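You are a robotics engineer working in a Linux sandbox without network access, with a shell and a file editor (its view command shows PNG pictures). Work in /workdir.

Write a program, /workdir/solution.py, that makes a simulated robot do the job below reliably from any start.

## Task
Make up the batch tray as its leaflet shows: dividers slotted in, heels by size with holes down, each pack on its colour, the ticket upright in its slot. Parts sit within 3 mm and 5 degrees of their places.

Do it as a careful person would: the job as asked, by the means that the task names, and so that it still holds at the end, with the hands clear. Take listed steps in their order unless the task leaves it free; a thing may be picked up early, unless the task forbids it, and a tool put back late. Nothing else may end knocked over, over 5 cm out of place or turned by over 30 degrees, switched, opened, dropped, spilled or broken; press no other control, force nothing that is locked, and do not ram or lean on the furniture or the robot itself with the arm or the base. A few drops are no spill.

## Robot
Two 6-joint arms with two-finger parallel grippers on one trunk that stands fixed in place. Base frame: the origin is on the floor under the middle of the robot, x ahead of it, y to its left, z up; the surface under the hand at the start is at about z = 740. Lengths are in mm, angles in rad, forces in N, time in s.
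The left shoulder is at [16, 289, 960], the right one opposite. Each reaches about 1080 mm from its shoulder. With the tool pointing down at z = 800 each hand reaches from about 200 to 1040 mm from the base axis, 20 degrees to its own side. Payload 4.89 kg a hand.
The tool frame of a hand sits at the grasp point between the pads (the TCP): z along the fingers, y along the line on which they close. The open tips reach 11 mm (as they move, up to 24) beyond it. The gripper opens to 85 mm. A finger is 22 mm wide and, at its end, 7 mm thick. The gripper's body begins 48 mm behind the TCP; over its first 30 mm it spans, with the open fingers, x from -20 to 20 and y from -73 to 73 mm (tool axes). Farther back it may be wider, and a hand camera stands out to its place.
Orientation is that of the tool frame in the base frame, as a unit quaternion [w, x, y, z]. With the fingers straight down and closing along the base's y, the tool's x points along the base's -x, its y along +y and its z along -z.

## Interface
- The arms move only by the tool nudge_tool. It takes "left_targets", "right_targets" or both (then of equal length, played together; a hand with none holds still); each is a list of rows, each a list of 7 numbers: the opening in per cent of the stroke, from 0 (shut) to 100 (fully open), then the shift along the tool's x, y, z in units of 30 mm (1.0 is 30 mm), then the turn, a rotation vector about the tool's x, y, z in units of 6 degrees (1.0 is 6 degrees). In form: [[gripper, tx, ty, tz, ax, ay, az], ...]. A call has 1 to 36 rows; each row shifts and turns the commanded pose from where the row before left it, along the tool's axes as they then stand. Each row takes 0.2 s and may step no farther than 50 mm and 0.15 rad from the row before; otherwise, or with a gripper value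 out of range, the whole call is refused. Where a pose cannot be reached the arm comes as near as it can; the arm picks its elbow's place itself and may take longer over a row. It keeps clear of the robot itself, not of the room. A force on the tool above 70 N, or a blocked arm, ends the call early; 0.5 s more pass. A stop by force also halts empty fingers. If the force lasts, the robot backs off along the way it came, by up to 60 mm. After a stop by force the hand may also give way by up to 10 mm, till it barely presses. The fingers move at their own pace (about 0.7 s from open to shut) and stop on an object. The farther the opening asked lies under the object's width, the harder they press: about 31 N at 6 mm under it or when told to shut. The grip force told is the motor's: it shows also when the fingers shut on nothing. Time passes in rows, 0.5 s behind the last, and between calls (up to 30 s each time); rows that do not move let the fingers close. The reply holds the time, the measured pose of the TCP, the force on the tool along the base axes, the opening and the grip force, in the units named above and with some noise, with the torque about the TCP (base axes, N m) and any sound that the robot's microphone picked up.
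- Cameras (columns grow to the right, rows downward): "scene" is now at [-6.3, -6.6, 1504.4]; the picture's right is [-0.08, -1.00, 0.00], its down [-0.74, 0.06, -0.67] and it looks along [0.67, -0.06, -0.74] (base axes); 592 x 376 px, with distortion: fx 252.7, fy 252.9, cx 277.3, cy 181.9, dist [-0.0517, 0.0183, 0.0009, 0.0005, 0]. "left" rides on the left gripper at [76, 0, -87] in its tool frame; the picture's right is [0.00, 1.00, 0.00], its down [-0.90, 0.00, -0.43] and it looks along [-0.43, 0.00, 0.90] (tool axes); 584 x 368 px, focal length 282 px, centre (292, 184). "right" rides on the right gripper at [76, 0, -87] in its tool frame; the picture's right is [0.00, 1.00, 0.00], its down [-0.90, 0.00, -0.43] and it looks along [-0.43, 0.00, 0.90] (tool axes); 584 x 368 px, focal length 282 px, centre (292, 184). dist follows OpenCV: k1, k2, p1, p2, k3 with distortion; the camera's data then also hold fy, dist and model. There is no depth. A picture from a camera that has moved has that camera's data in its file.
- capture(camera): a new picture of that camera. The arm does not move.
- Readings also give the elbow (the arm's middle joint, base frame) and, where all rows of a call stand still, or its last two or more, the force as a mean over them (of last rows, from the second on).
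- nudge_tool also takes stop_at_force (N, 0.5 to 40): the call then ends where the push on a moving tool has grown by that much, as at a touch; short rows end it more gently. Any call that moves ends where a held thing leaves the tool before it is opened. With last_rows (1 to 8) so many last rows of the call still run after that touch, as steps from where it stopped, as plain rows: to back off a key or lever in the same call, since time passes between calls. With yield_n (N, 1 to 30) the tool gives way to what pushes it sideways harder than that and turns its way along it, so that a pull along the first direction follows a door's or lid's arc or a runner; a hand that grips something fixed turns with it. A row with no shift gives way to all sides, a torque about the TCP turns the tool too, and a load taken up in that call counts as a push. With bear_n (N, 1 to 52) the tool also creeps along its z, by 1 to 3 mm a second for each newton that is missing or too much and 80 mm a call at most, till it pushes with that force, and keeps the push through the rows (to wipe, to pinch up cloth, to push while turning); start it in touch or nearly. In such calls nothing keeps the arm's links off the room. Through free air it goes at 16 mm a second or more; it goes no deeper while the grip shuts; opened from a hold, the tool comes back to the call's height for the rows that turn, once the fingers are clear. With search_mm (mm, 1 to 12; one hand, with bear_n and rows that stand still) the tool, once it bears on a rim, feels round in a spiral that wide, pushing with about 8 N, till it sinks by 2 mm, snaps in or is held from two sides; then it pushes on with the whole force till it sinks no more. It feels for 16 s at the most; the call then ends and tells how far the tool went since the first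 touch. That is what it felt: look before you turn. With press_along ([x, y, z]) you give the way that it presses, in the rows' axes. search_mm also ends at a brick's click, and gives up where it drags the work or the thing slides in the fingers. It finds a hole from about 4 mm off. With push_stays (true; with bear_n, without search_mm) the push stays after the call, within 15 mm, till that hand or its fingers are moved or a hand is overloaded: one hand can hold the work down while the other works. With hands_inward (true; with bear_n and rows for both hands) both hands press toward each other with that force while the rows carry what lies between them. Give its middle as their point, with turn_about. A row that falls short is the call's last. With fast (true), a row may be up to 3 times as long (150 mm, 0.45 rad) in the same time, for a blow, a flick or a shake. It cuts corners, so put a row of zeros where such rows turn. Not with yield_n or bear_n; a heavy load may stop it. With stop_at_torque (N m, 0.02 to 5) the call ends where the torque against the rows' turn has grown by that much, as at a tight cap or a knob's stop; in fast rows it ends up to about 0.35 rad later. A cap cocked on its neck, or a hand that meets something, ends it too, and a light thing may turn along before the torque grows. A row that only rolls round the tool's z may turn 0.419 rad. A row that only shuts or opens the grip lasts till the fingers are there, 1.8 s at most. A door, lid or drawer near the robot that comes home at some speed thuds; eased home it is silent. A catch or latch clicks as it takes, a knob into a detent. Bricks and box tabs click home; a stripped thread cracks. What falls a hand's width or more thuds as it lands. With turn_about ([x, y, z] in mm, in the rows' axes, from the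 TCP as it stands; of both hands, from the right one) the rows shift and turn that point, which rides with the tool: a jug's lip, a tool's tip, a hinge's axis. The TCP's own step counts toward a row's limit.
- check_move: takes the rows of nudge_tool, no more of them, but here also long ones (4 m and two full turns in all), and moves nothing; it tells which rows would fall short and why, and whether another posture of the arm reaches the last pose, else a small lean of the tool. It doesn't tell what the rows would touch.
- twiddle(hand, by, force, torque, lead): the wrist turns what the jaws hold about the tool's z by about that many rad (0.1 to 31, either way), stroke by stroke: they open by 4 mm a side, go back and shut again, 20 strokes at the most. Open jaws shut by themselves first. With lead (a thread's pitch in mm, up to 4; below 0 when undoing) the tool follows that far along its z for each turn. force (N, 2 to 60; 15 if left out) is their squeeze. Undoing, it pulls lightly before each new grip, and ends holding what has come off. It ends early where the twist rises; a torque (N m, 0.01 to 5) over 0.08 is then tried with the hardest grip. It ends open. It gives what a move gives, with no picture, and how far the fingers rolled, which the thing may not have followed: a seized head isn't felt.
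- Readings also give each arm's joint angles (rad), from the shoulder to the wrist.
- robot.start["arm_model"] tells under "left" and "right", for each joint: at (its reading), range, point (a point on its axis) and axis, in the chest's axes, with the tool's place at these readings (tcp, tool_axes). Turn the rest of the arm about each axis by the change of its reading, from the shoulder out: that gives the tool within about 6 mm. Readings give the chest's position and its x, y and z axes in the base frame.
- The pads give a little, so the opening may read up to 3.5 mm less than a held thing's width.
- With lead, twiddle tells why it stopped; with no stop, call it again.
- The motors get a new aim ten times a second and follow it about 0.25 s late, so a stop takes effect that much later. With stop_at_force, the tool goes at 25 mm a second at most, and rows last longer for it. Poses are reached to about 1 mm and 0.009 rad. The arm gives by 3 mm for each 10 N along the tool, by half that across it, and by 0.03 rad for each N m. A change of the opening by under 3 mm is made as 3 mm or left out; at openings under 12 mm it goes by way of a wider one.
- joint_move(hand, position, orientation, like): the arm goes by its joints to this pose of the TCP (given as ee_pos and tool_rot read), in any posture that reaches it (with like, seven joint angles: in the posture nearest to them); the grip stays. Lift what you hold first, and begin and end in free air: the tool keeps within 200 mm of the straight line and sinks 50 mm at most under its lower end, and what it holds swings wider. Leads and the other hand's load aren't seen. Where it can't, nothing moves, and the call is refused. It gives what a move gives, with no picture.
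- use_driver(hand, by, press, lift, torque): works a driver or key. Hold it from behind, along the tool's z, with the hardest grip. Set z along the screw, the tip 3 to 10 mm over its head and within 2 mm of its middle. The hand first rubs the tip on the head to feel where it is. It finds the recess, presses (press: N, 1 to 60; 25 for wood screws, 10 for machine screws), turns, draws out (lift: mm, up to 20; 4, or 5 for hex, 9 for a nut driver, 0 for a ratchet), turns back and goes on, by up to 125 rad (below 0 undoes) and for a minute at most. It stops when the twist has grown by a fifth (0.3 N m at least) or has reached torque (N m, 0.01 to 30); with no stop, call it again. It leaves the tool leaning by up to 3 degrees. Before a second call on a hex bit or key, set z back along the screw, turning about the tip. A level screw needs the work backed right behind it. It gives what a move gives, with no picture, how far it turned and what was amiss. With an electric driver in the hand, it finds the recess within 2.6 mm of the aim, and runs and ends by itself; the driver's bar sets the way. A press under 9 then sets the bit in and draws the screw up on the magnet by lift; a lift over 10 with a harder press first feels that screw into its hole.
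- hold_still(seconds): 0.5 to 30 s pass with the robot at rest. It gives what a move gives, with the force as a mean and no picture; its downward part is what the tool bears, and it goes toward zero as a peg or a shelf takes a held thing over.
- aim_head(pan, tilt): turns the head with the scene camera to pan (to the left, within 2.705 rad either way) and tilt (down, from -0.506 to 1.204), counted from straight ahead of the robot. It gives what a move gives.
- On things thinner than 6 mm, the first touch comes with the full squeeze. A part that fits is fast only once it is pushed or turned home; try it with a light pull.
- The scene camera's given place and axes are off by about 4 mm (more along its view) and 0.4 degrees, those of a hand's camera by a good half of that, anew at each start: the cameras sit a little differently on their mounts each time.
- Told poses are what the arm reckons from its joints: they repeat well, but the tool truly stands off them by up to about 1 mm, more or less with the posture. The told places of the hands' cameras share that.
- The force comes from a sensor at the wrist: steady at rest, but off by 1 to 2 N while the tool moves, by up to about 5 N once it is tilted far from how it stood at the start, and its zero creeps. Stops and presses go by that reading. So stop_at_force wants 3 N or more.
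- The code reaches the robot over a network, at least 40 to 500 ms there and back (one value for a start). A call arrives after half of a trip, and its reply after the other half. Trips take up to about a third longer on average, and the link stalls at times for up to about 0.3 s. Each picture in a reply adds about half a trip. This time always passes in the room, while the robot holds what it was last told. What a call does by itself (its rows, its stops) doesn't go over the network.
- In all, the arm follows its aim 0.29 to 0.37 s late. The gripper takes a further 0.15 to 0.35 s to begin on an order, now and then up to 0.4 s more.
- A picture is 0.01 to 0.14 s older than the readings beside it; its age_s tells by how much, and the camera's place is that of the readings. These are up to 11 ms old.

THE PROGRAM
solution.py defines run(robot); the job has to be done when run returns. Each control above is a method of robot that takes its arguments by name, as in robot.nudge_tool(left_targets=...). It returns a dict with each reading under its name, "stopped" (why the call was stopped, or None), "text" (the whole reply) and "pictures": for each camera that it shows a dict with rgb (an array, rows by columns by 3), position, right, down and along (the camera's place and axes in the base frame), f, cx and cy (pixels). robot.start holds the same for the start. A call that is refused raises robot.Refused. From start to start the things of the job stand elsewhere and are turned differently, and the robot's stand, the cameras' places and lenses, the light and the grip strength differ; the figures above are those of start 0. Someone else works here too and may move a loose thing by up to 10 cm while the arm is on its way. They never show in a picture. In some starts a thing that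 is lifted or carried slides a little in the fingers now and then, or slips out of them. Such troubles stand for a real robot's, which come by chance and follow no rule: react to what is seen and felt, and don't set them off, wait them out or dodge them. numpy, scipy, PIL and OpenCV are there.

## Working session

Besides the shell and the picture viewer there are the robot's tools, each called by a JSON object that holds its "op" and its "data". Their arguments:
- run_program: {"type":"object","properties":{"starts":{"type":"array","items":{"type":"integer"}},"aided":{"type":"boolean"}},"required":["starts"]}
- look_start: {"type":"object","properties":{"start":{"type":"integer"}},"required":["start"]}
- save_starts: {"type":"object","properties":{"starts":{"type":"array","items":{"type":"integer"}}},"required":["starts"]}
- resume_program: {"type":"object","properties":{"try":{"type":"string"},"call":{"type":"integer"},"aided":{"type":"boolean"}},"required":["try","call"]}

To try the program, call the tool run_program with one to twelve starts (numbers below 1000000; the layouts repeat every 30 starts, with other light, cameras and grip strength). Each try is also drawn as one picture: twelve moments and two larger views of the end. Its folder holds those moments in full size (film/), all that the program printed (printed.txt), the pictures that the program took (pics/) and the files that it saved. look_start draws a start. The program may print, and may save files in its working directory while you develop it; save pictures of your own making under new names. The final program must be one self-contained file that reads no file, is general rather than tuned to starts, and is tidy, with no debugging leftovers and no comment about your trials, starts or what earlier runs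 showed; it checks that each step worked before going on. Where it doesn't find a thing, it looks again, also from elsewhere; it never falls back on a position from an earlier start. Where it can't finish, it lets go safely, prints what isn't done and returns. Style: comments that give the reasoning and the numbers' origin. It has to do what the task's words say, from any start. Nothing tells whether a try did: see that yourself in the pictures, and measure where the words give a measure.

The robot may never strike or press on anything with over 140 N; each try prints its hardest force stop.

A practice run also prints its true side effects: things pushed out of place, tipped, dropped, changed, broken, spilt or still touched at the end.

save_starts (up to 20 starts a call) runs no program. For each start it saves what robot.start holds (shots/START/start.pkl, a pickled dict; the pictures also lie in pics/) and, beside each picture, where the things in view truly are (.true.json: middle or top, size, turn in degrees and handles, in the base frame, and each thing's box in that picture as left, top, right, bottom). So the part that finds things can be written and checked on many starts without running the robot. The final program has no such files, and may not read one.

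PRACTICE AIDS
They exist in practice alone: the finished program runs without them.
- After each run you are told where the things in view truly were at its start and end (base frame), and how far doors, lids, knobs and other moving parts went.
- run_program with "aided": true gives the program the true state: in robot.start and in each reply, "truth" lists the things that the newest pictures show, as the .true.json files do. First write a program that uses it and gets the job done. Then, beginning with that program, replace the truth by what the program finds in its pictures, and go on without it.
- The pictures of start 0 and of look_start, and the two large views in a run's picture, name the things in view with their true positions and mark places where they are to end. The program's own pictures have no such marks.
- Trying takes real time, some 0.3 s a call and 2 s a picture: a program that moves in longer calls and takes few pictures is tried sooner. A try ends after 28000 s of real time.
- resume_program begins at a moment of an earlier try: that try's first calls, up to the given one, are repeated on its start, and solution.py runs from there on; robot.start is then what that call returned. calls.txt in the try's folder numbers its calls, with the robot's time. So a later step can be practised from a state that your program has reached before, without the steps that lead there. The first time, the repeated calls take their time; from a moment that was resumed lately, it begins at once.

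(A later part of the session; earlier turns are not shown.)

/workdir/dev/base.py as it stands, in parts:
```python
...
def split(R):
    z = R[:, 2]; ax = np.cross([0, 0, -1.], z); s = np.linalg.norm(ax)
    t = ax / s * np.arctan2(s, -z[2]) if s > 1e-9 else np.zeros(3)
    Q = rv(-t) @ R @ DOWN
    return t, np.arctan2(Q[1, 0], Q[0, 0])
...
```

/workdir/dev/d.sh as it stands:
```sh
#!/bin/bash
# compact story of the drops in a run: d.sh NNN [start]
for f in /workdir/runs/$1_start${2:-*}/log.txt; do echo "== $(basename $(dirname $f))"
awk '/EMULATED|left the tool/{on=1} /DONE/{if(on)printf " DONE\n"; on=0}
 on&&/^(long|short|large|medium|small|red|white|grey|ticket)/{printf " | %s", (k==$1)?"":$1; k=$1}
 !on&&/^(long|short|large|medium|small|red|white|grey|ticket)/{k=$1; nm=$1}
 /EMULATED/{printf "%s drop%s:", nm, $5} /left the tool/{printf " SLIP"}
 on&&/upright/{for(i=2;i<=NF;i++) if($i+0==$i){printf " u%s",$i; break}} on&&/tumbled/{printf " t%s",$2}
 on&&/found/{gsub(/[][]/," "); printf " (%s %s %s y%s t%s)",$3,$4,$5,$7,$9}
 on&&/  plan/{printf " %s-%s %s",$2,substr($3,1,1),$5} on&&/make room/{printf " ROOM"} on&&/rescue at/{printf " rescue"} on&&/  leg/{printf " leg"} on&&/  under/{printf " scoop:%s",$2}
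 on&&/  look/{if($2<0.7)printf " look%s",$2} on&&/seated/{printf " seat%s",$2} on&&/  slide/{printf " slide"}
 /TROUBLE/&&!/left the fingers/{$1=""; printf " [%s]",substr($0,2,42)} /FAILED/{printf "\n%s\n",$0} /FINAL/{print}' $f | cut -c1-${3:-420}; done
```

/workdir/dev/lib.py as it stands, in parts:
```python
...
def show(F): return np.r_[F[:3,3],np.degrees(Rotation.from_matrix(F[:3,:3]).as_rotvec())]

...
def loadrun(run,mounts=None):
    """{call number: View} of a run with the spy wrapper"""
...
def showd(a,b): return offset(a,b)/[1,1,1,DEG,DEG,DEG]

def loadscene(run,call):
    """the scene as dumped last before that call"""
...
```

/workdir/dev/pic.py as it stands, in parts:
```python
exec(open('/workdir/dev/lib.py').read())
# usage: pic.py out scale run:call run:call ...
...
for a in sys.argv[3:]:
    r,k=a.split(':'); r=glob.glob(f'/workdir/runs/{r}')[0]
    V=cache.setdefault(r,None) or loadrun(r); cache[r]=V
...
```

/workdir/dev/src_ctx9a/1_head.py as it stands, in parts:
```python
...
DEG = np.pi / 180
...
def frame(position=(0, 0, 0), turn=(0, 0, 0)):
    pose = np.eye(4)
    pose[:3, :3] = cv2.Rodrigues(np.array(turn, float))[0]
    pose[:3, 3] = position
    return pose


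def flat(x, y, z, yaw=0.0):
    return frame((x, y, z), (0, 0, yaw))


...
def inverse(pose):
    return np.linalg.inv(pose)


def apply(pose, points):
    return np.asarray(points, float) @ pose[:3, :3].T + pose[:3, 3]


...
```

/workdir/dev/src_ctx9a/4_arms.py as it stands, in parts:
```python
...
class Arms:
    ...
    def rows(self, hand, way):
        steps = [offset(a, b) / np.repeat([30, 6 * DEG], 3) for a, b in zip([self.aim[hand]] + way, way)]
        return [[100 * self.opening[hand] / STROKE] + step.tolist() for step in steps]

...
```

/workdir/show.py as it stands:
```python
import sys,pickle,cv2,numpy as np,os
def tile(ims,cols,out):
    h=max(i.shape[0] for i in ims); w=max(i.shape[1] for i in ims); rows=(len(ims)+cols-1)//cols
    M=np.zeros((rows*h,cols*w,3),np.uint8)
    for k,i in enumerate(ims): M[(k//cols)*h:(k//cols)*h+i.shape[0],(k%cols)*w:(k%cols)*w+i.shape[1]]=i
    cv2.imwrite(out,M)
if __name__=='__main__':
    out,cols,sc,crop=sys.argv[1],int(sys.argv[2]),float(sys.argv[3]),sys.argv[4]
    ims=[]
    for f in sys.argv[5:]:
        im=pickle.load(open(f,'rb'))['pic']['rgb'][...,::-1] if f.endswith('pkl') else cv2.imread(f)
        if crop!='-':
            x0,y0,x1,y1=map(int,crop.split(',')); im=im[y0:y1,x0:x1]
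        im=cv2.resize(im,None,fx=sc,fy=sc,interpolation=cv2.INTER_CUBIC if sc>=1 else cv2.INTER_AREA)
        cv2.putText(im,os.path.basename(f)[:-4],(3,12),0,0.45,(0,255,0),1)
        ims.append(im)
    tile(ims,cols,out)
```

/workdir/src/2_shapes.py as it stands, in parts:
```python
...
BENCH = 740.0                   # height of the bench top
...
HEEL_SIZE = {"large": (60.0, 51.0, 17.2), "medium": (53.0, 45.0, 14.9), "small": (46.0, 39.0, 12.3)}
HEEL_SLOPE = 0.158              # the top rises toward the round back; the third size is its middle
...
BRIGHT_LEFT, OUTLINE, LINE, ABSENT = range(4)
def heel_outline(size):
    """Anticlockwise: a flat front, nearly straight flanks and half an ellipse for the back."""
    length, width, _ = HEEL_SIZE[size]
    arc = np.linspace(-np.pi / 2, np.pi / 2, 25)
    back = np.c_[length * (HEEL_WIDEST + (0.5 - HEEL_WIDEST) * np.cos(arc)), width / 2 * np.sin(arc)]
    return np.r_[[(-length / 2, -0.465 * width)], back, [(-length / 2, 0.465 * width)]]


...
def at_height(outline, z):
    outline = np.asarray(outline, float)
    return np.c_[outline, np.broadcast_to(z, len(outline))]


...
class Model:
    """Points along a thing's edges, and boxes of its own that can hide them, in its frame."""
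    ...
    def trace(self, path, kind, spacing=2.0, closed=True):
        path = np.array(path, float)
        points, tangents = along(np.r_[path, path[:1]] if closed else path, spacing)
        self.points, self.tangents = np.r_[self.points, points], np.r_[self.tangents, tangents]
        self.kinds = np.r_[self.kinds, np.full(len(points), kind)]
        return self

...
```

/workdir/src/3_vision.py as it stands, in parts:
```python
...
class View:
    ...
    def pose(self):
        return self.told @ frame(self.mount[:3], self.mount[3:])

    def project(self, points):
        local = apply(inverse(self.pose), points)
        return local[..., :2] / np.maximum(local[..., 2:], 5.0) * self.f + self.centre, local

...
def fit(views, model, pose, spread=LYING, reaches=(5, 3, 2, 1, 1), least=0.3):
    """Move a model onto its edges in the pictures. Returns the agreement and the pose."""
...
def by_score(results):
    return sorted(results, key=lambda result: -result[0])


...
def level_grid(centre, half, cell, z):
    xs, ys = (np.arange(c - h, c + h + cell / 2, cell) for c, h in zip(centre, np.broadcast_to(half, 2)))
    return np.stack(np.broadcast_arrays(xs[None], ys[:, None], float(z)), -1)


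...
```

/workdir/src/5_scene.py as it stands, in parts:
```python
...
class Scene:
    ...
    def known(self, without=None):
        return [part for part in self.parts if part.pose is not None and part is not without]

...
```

{"op": "run_program", "data": {"starts": [143,144,145,146], "aided": true}}

```text
start 143: the program ran to its end; ended at 967 s after 463 calls; force stops 0; side effects: none; picture: runs/035_start143/film.png
truly, at the start (base frame, mm): wooden batch tray middle [608.0, 38.0, 754.0], turned -92.0 degrees; small bare heel middle [518.0, -322.0, 748.0], turned 54.0 degrees; small bare heel middle [741.0, 425.0, 748.0], turned -78.0 degrees; banded pack of grey covers middle [523.0, -210.0, 751.0], turned -19.0 degrees; medium bare heel middle [569.0, 517.0, 749.0], turned -93.0 degrees; medium bare heel middle [692.0, -413.0, 749.0], turned 155.0 degrees; banded pack of white covers middle [762.0, -220.0, 751.0], turned 179.0 degrees; large bare heel middle [806.0, -362.0, 751.0], turned -180.0 degrees; large bare heel middle [645.0, 425.0, 751.0], turned -75.0 degrees; banded pack of red covers middle [643.0, -259.0, 751.0], turned -84.0 degrees; long divider middle [646.0, 353.0, 757.0], turned 5.0 degrees; short divider middle [651.0, 293.0, 757.0], turned 5.0 degrees; long divider middle [648.0, 323.0, 757.0], turned 5.0 degrees; short divider middle [654.0, 263.0, 757.0], turned 5.0 degrees; yellow batch ticket middle [819.0, 78.0, 775.0], turned -94.0 degrees; divider rack middle [650.0, 308.0, 747.0], turned -85.0 degrees
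truly, at the end (base frame, mm): wooden batch tray middle [608.0, 38.0, 754.0], turned -92.0 degrees; small bare heel middle [524.0, 79.0, 754.0], turned -92.0 degrees; small bare heel middle [528.0, 160.0, 754.0], turned -92.0 degrees; banded pack of grey covers middle [519.0, -41.0, 757.0], turned -92.0 degrees; medium bare heel middle [605.0, 157.0, 756.0], turned -92.0 degrees; medium bare heel middle [603.0, 75.0, 756.0], turned -92.0 degrees; banded pack of white covers middle [598.0, -42.0, 757.0], turned -92.0 degrees; large bare heel middle [680.0, 72.0, 757.0], turned -94.0 degrees; large bare heel middle [683.0, 155.0, 757.0], turned -92.0 degrees; banded pack of red covers middle [676.0, -47.0, 757.0], turned -93.0 degrees; long divider middle [640.0, 37.0, 757.0], turned -92.0 degrees; short divider middle [604.0, 117.0, 757.0], turned -2.0 degrees; long divider middle [562.0, 40.0, 757.0], turned -92.0 degrees; short divider middle [601.0, 35.0, 757.0], turned -2.0 degrees; yellow batch ticket middle [819.0, 78.0, 775.0], turned -94.0 degrees; star nut middle [513.0, -650.0, 749.0], turned -90.0 degrees
Trying again, as the part has left the fingers.
Trying again, as the part has left the fingers.
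Trying again, as the part has left the fingers.
Trying again, as the part has left the fingers.
Trying again, as the part has left the fingers.
Trying again, as the part has left the fingers.
Trying again, as the part has left the fingers.
Trying again, as the part has left the fingers.
Trying again, as the fingers did not get hold of the white pack.
Trying again, as the part has left the fingers.
The tray is made up, and every part was seen in its place.

start 144: the program ran to its end; ended at 558 s after 241 calls; force stops 0; side effects: none; picture: runs/035_start144/film.png
truly, at the start (base frame, mm): wooden batch tray middle [760.0, 48.0, 754.0], turned 100.0 degrees; small bare heel middle [725.0, -421.0, 748.0], turned 123.0 degrees; small bare heel middle [843.0, 404.0, 748.0], turned -24.0 degrees; banded pack of grey covers middle [684.0, -273.0, 751.0], turned 122.0 degrees; medium bare heel middle [740.0, 560.0, 749.0], turned 59.0 degrees; medium bare heel middle [808.0, -427.0, 749.0], turned 157.0 degrees; banded pack of white covers middle [939.0, -273.0, 751.0], turned -130.0 degrees; large bare heel middle [940.0, -399.0, 751.0], turned -59.0 degrees; large bare heel middle [766.0, 462.0, 751.0], turned 7.0 degrees; banded pack of red covers middle [801.0, -243.0, 751.0], turned -74.0 degrees; long divider middle [805.0, 350.0, 757.0], turned 0.0 degrees; short divider middle [805.0, 290.0, 757.0], turned 0.0 degrees; long divider middle [805.0, 320.0, 757.0], turned 0.0 degrees; short divider middle [805.0, 260.0, 757.0], turned 0.0 degrees; yellow batch ticket middle [989.0, 202.0, 775.0], turned -90.0 degrees; divider rack middle [805.0, 305.0, 747.0], turned -90.0 degrees
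truly, at the end (base frame, mm): wooden batch tray middle [758.0, 48.0, 754.0], turned 99.0 degrees; small bare heel middle [725.0, -421.0, 748.0], turned 123.0 degrees; small bare heel middle [843.0, 404.0, 748.0], turned -24.0 degrees; banded pack of grey covers middle [684.0, -273.0, 751.0], turned 122.0 degrees; medium bare heel middle [740.0, 560.0, 749.0], turned 59.0 degrees; medium bare heel middle [818.0, -179.0, 745.0], turned -55.0 degrees; banded pack of white covers middle [990.0, -307.0, 751.0], turned -131.0 degrees; large bare heel middle [707.0, -80.0, 757.0], turned 99.0 degrees; large bare heel middle [694.0, 0.0, 757.0], turned 98.0 degrees; banded pack of red covers middle [800.0, -243.0, 751.0], turned -74.0 degrees; long divider middle [726.0, 43.0, 757.0], turned 99.0 degrees; short divider middle [778.0, -28.0, 757.0], turned 9.0 degrees; long divider middle [804.0, 56.0, 757.0], turned 99.0 degrees; short divider middle [764.0, 53.0, 757.0], turned 9.0 degrees; yellow batch ticket middle [989.0, 202.0, 775.0], turned -90.0 degrees; star nut middle [663.0, -650.0, 749.0], turned -90.0 degrees
Trying again, as the part has left the fingers.
Trying again, as the part has left the fingers.
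Trying again, as the part has left the fingers.
Trying again, as the medium heel is not where it should be.
Stopped, as the medium heel was not found. Not done: medium heel, medium heel, small heel, small heel, red pack, white pack, grey pack.

start 145: the program ran to its end; ended at 599 s after 276 calls; force stops 0; side effects: none; picture: runs/035_start145/film.png
truly, at the start (base frame, mm): wooden batch tray middle [737.0, -94.0, 754.0], turned -85.0 degrees; small bare heel middle [612.0, -527.0, 748.0], turned 122.0 degrees; small bare heel middle [984.0, 236.0, 748.0], turned -15.0 degrees; banded pack of grey covers middle [634.0, -359.0, 751.0], turned -103.0 degrees; medium bare heel middle [633.0, 286.0, 749.0], turned 100.0 degrees; medium bare heel middle [735.0, -529.0, 749.0], turned -49.0 degrees; banded pack of white covers middle [899.0, -384.0, 751.0], turned -169.0 degrees; large bare heel middle [836.0, -552.0, 751.0], turned 43.0 degrees; large bare heel middle [756.0, 315.0, 751.0], turned -80.0 degrees; banded pack of red covers middle [752.0, -401.0, 751.0], turned -109.0 degrees; long divider middle [775.0, 204.0, 757.0], turned 1.0 degrees; short divider middle [776.0, 144.0, 757.0], turned 1.0 degrees; long divider middle [775.0, 174.0, 757.0], turned 1.0 degrees; short divider middle [776.0, 114.0, 757.0], turned 1.0 degrees; yellow batch ticket middle [921.0, -83.0, 775.0], turned -96.0 degrees; divider rack middle [776.0, 159.0, 747.0], turned -89.0 degrees
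truly, at the end (base frame, mm): wooden batch tray middle [734.0, -91.0, 754.0], turned -85.0 degrees; small bare heel middle [612.0, -527.0, 748.0], turned 122.0 degrees; small bare heel middle [984.0, 236.0, 748.0], turned -15.0 degrees; banded pack of grey covers middle [634.0, -359.0, 751.0], turned -103.0 degrees; medium bare heel middle [718.0, 28.0, 756.0], turned -85.0 degrees; medium bare heel middle [746.0, -210.0, 767.0], turned -65.0 degrees; banded pack of white covers middle [899.0, -385.0, 751.0], turned -167.0 degrees; large bare heel middle [802.0, -48.0, 757.0], turned -86.0 degrees; large bare heel middle [796.0, 33.0, 757.0], turned -85.0 degrees; banded pack of red covers middle [752.0, -401.0, 751.0], turned -109.0 degrees; long divider middle [767.0, -88.0, 757.0], turned -85.0 degrees; short divider middle [721.0, -13.0, 757.0], turned 5.0 degrees; long divider middle [689.0, -95.0, 757.0], turned -85.0 degrees; short divider middle [728.0, -95.0, 757.0], turned 5.0 degrees; yellow batch ticket middle [921.0, -83.0, 775.0], turned -96.0 degrees
Trying again, as the part has left the fingers.
Trying again, as the part has left the fingers.
Trying again, as the fingers did not get hold of the large heel.
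Trying again, as the part has left the fingers.
Trying again, as the part has left the fingers.
Stopped, as the medium heel was not found. Not done: medium heel, small heel, small heel, red pack, white pack, grey pack.

start 146: the program ran to its end; ended at 484 s after 213 calls; force stops 0; side effects: none; picture: runs/035_start146/film.png
truly, at the start (base frame, mm): wooden batch tray middle [689.0, 106.0, 754.0], turned 91.0 degrees; small bare heel middle [559.0, -377.0, 748.0], turned -145.0 degrees; small bare heel middle [865.0, 482.0, 748.0], turned 157.0 degrees; banded pack of grey covers middle [582.0, -247.0, 751.0], turned -109.0 degrees; medium bare heel middle [570.0, 346.0, 749.0], turned 41.0 degrees; medium bare heel middle [741.0, -337.0, 749.0], turned 174.0 degrees; banded pack of white covers middle [897.0, -176.0, 751.0], turned -106.0 degrees; large bare heel middle [828.0, -331.0, 751.0], turned -112.0 degrees; large bare heel middle [694.0, 517.0, 751.0], turned 92.0 degrees; banded pack of red covers middle [726.0, -167.0, 751.0], turned -88.0 degrees; long divider middle [780.0, 415.0, 757.0], turned 6.0 degrees; short divider middle [786.0, 356.0, 757.0], turned 6.0 degrees; long divider middle [783.0, 385.0, 757.0], turned 6.0 degrees; short divider middle [789.0, 326.0, 757.0], turned 6.0 degrees; yellow batch ticket middle [894.0, 218.0, 775.0], turned -81.0 degrees; divider rack middle [785.0, 371.0, 747.0], turned -84.0 degrees
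truly, at the end (base frame, mm): wooden batch tray middle [689.0, 107.0, 754.0], turned 91.0 degrees; small bare heel middle [559.0, -377.0, 748.0], turned -145.0 degrees; small bare heel middle [865.0, 482.0, 748.0], turned 157.0 degrees; banded pack of grey covers middle [582.0, -247.0, 751.0], turned -109.0 degrees; medium bare heel middle [570.0, 346.0, 749.0], turned 41.0 degrees; medium bare heel middle [735.0, -87.0, 759.0], turned -78.0 degrees; banded pack of white covers middle [897.0, -176.0, 751.0], turned -106.0 degrees; large bare heel middle [620.0, -14.0, 757.0], turned 91.0 degrees; large bare heel middle [618.0, 67.0, 757.0], turned 91.0 degrees; banded pack of red covers middle [726.0, -167.0, 751.0], turned -88.0 degrees; long divider middle [657.0, 106.0, 757.0], turned 91.0 degrees; short divider middle [697.0, 29.0, 757.0], turned 1.0 degrees; long divider middle [735.0, 107.0, 757.0], turned 91.0 degrees; short divider middle [696.0, 110.0, 757.0], turned 1.0 degrees; yellow batch ticket middle [894.0, 218.0, 775.0], turned -81.0 degrees; star nut middle [563.0, -600.0, 749.0], turned -90.0 degrees
Trying again, as the part has left the fingers.
Trying again, as the part has left the fingers.
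Trying again, as the part has left the fingers.
Stopped, as the medium heel was not found. Not done: medium heel, medium heel, small heel, small heel, red pack, white pack, grey pack.
```

```bash
cd /workdir && dev/d.sh 035; for s in 144 145 146; do echo; tac runs/035_start$s/log.txt | sed '/EMULATED/q' | tac | head -14 | cut -c1-150; done
```

```text
== 035_start143
large drop8: u0.32 t0.97 (0.1 -0.2 0.6 y0.4 t0) |  Plan-l 9.5 |  slide DONE
large drop8: u0.98 (-0.7 0.7 0. y0.4 t0) |  Plan-r 9.8 DONE
medium drop5: u0.98 (0.2 0.8 0.5 y-0.1 t0) |  Plan-l 10.0 |  slide DONE
medium drop10: u0.93 (-0.3 0.5 0.5 y0.4 t0) |  Plan-r 10.1 |  slide DONE
small drop10: u0.93 (-0.1 0.4 0. y0.2 t0) |  ROOM slide |  Plan-l 32.5 |  Plan-l 3.5 DONE
small drop11: u0.3 t0.88 (-0.3 -0.4 -0.1 y0.5 t0) |  Plan-r 4.4 DONE
red drop6: u0.3 t0.89 (0.1 -0.1 -0.9 y-0.2 t12) |  Plan-r 5.4 DONE
white drop13: u0.28 t0.86 (-0.3 -0.4 0.7 y0.2 t0) |  Plan-r 4.8 |  [the fingers did not get hold of the white ] u0.82 t0.86 (-0.1 0.1 0.2 y-0.2 t0) |  slide |  slide DONE
grey drop9: u0.31 t0.94 (0.4 -0.1 -0.9 y0.2 t0) |  Plan-r 4.6 DONE
FINAL ['large heel'] [0.4 0.2 0.2 0.4 0.7 2.5 1.  1.4 0.9 0.9 1.  0.7 1.3]
FINAL [] [0.4 0.2 0.2 0.4 0.7 1.4 0.9 1.4 1.  0.8 1.  0.7 1.3]
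== 035_start144
large drop8: u0.92 (0.6 -0.2 0. y-0.5 t0) |  Plan-r 10.3 |  slide DONE
large drop4: u0.52 t0.99 (0.6 0.3 1.3 y-0.2 t18) |  Plan-l 10.9 |  slide DONE
medium drop11: u0.4 t0.7 (2.7 2.8 -3.1 y-2.5 t171) |  Plan-r 38.0 look0.43 [the medium heel is not where it should be] u0.45 t0.62 u0.39 t0.75 u0.3 t0.5 u0.27 t0.74 u0.3 t0.47 u0.0 t0.62 u0.35 t0.55 (medium heel was yfound t)
FAILED the medium heel was not found
== 035_start145
large drop8: u0.98 (0.1 -0.4 0. y-0.6 t0) |  Plan-l 10.2 DONE
large drop11: u1.0 (-0.3 -0.2 0. y0.6 t0) |  Plan-r 10.2 [the fingers did not get hold of the large ] u0.99 (0. -0.4 0. y0.4 t0) |  Plan-r 11.1 |  slide DONE
medium drop1: u0.99 (-0.5 0.5 0.5 y0.0 t0) |  Plan-l 10.6 |  slide DONE
medium drop10: u0.31 t0.53 u0.33 t0.68 u0.34 t0.49 u0.25 t0.69 u0.3 t0.58 u0.4 t0.74 u0.36 t0.59 (medium heel was yfound t)
FAILED the medium heel was not found
== 035_start146
large drop10: u0.94 (-0.6 0.1 0. y0.7 t0) |  Plan-r 9.7 DONE
large drop1: u0.99 (0.1 0.1 0. y-0.2 t0) |  Plan-l 9.7 DONE
medium drop12: u0.34 t0.51 u0.35 t0.99 u0.22 t0.62 u0.11 t0.68 u0.25 t0.6 u0.72 t0.78 u0.3 t0.53 (medium heel was yfound t)
FAILED the medium heel was not found

  EMULATED DROP at row 11
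TROUBLE the part has left the fingers
  #177 picture right
  #179 picture right
  #181 picture right
  upright medium heel 0.4 [ 675.04   63.47  746.     -0.     -0.   -153.1 ]
  tumbled 0.7 [ 813.84 -177.49  738.91    7.47    6.55  -52.7 ]
  found TRUE-est [ 2.7  2.8 -3.1] yaw -2.5 tilt 171
medium heel t=393.7 at [ 813.84 -177.49  738.91    7.47    6.55  -52.7 ] off [-112.09  -11.45   -7.09   12.96   -1.9  -151.59]
  plan Plan right price 38.0 grasp 24.0 to [-119.    0.    6.   -0.]
  #183 picture right
  look 0.43 [-1.23  2.12 -0.31] TRUE-est [4.  1.6 0.3] yaw -2.1 tilt 171
TROUBLE the medium heel is not where it should be
  #185 picture right

  EMULATED DROP at row 10
TROUBLE the part has left the fingers
  #220 picture right
  #222 picture right
  #224 picture right
  upright medium heel 0.31 [639.25 -77.85 746.     0.     0.     4.74]
  tumbled 0.53 [ 828.19 -159.22  781.61   55.65   25.53  132.98]
  #227 picture left
  #228 picture right
  #230 picture left
  #231 picture right
  #233 picture left
  #234 picture right
  upright medium heel 0.33 [ 640.67 -324.01  740.      0.      0.     88.14]

  EMULATED DROP at row 12
TROUBLE the part has left the fingers
  #157 picture right
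  #159 picture right
  #161 picture right
  upright medium heel 0.34 [737.25 -89.71 740.     0.     0.   -76.48]
  tumbled 0.51 [607.04 107.34 787.28 -15.3   -6.91 -84.78]
  #164 picture left
  #165 picture right
  #167 picture left
  #168 picture right
  #170 picture left
  #171 picture right
  upright medium heel 0.35 [625.13 156.22 746.     0.     0.   -62.74]
```

```bash
cd /workdir && cat > dev/crop.py <<'E'
exec(open('/workdir/dev/lib.py').read())
# usage: crop.py out name halfpx scale run:call,call,...  crops round the true place of the named thing nearest the picture's middle
out,name,h,sc=sys.argv[1],sys.argv[2],int(sys.argv[3]),float(sys.argv[4]); rows=[]
for a in sys.argv[5:]:
    r,ks=a.split(':'); r=glob.glob(f'/workdir/runs/{r}')[0]; ks=[int(k) for k in ks.split(',')]
    scn,part,m=loadscene(r,ks[0]); V=loadrun(r,m); ims=[]
    T=[t for k in ks for t in V[k].truth if all(w in t['name'] for w in (name.split() if name else str(part.kind).split()))]
    ref=part.near if part.pose is None else part.pose[:3,3]
    T=[t for t in T if all(np.linalg.norm(t['centre'][:2]-p.pose[:2,3])>9 for p in scn.known(without=part))] or T
    t=min(T,key=lambda t:np.linalg.norm(t['centre'][:2]-ref[:2])); print(a,t)
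    for k in ks:
        v=V[k]; u=v.project(np.array(t['centre']))[0]
        im=cv2.resize(cv2.getRectSubPix(np.ascontiguousarray(v.rgb[...,::-1]),(2*h,2*h),tuple(map(float,u))),None,fx=sc,fy=sc,interpolation=cv2.INTER_CUBIC)
        cv2.putText(im,f'{r[-3:]}:{k}',(3,14),0,.5,(0,255,0),1); ims.append(im)
    rows.append(np.hstack(ims))
w=max(r.shape[1] for r in rows)
cv2.imwrite(out,np.vstack([np.pad(r,((0,0),(0,w-r.shape[1]),(0,0))) for r in rows]))
E
python3 dev/crop.py v/a.png '' 60 3.5 '035*144:177,179,181,183' '035*145:220,222,224' '035*146:157,159,161'
```

```text
035*144:177,179,181,183 {'name': 'medium bare heel', 'centre': [818.0, -179.0, 745.0], 'size': [53.0, 45.0, 19.0], 'yaw': -55.0, 'tilt': 171, 'foot_top_z': [732.0, 759.0]}
035*145:220,222,224 {'name': 'medium bare heel', 'centre': [746.0, -210.0, 767.0], 'size': [53.0, 45.0, 19.0], 'yaw': -65.0, 'tilt': 83, 'foot_top_z': [743.0, 792.0]}
035*146:157,159,161 {'name': 'medium bare heel', 'centre': [735.0, -87.0, 759.0], 'size': [53.0, 45.0, 19.0], 'yaw': -78.0, 'tilt': 148, 'foot_top_z': [732.0, 785.0]}
```

View /workdir/v/a.png

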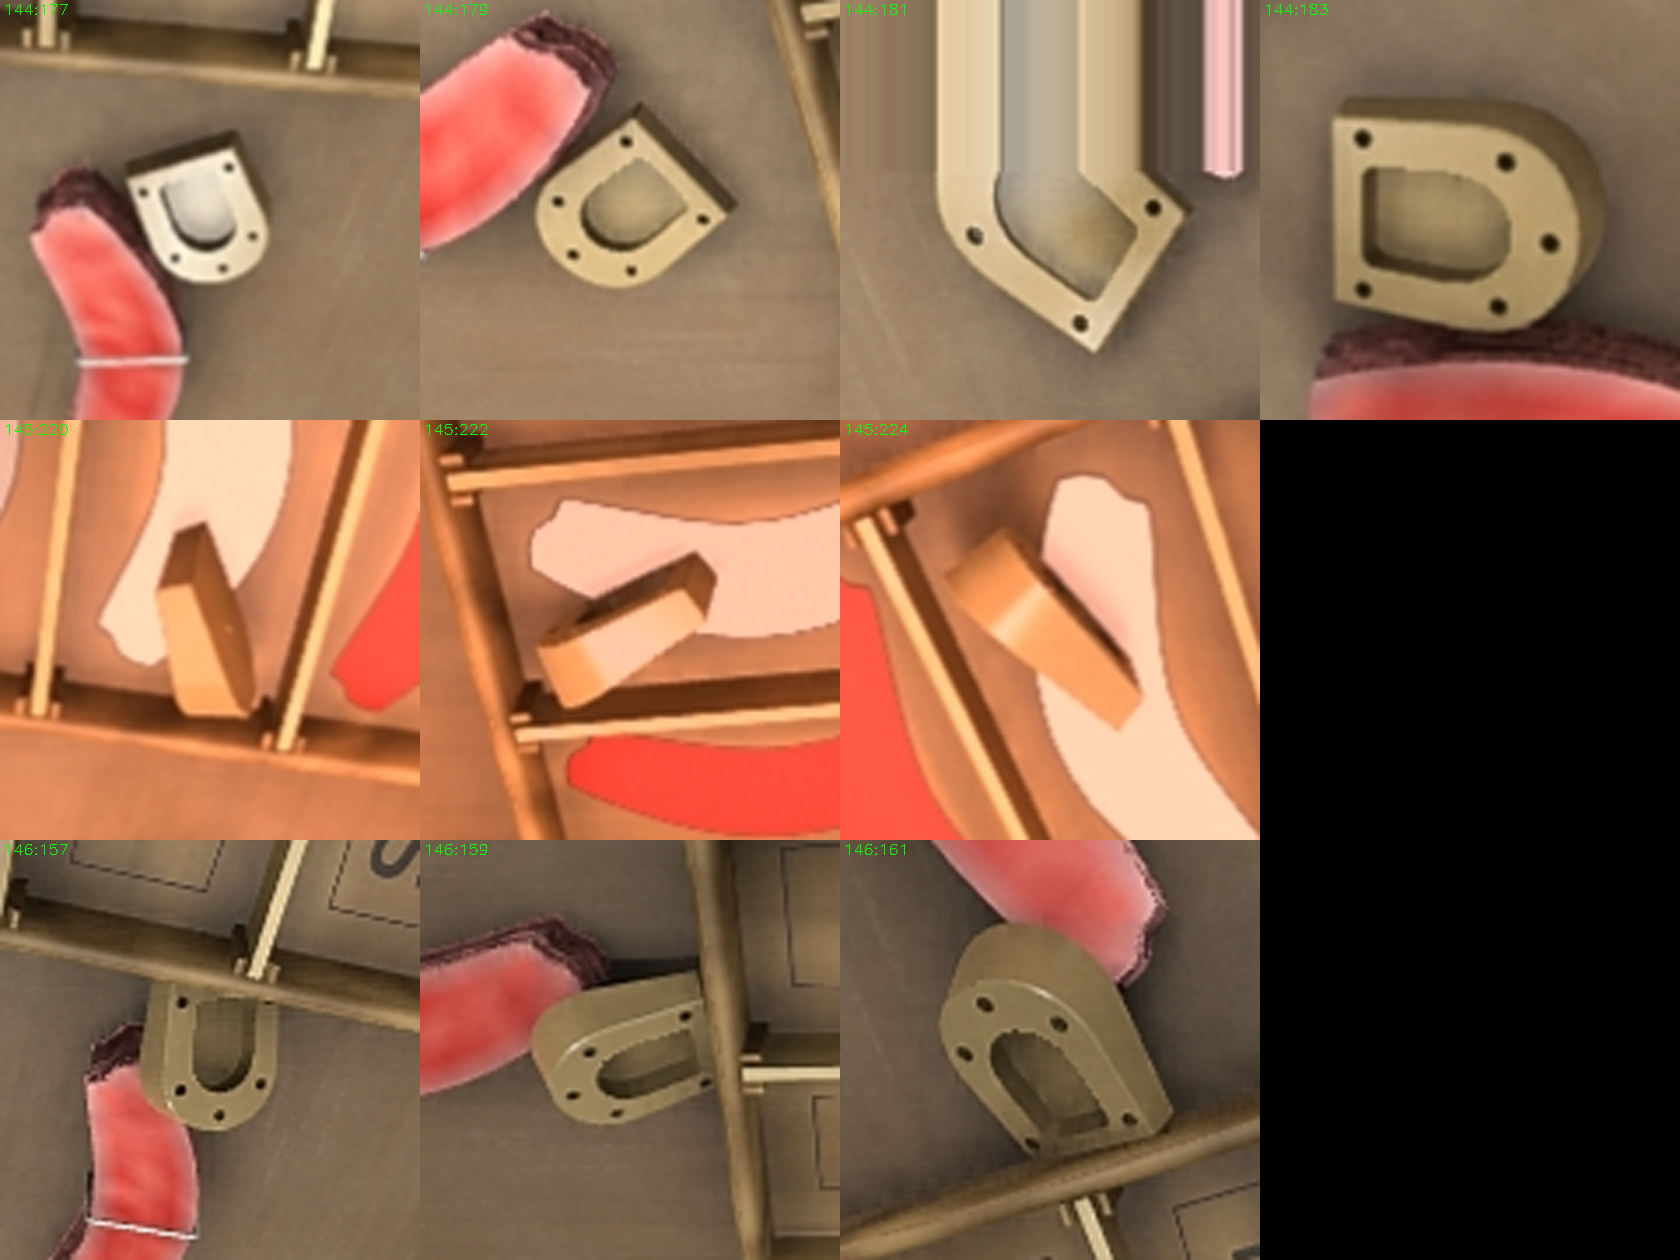

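```bash
cd /workdir && grep -n skeleton src/*.py; cat > t33.py <<'E'
exec(open('dev/lib.py').read())
run=glob.glob('runs/035*144')[0]; sc,part,m=loadscene(run,177); V=loadrun(run,m); kind=part.kind
ks=[177,179,183,185,187,189]; views=[V[k] for k in ks]
L,W,H=HEEL_SIZE['medium']; a=np.arctan(HEEL_SLOPE)
top=frame((0,0,H),(0,-a,0))
def pose_of(x,y,yaw): return flat(x,y,BENCH,yaw)@frame(turn=(np.pi,0,0))@inverse(top)
best=[]
for sx in np.arange(.84,1.01,.02):
  for sy in np.arange(.84,1.01,.02):
    M=Model().trace(apply(frame(turn=(np.pi,0,0))@inverse(top),at_height(heel_outline('medium')*(sx,sy),0))[::-1],BRIGHT_LEFT)
    s,p=fit(views,M,flat(818,-179,BENCH,-55*DEG),spread=(30,30,3,0,0,.5)); best.append((s,sx,sy,p))
for s,sx,sy,p in by_score(best)[:6]: print(round(s,3),round(sx,2),round(sy,2),show(p))
p=by_score(best)[0][3]@frame(turn=(np.pi,0,0))@inverse(top)
g=apply(p,level_grid((0,0),35,.125,0)); ims=[]
for v in views:
    im=np.ascontiguousarray(cv2.remap(np.ascontiguousarray(v.rgb),*np.moveaxis(v.project(g)[0].astype(np.float32),2,0),cv2.INTER_CUBIC)[...,::-1])
    for k in range(-30,31,10):
        c=int((k+35)*8); im[c,::4]=(255,0,0); im[::4,c]=(255,0,0)
    ims.append(im)
cv2.imwrite('v/a.png',np.vstack([np.hstack(ims[:3]),np.hstack(ims[3:])]))
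# the top's outline, which lies on the bench
o=heel_outline('medium'); M=Model().trace(at_height(o,H+HEEL_SLOPE*o[:,0]),OUTLINE)
print(fit(views,M,p,spread=(3,3,0,0,0,0),reaches=(2,1,1))[0],showd(p,fit(views,M,p,spread=(3,3,0,0,0,0),reaches=(2,1,1))[1]))
E
python3 t33.py
```

```text
src/4_arms.py:50:        self.skeleton = np.r_[hand_points, [wrist, knuckle], np.linspace(forearm_end, elbow, 5)]
0.948 0.92 0.92 [ 817.19 -179.98  739.29    0.      0.    -54.54]
0.933 0.92 0.9 [ 817.12 -180.01  739.56    0.      0.    -55.02]
0.931 0.94 0.9 [ 817.23 -180.09  739.28    0.      0.    -54.9 ]
0.925 0.94 0.92 [ 817.22 -180.05  739.03    0.      0.    -54.51]
0.838 0.9 0.92 [ 816.98 -179.75  739.56    0.      0.    -54.7 ]
0.829 0.92 0.94 [ 817.29 -179.85  739.26    0.      0.    -54.62]
0.45617771105996024 [-0.   -0.01  0.    0.   -0.    0.  ]
```

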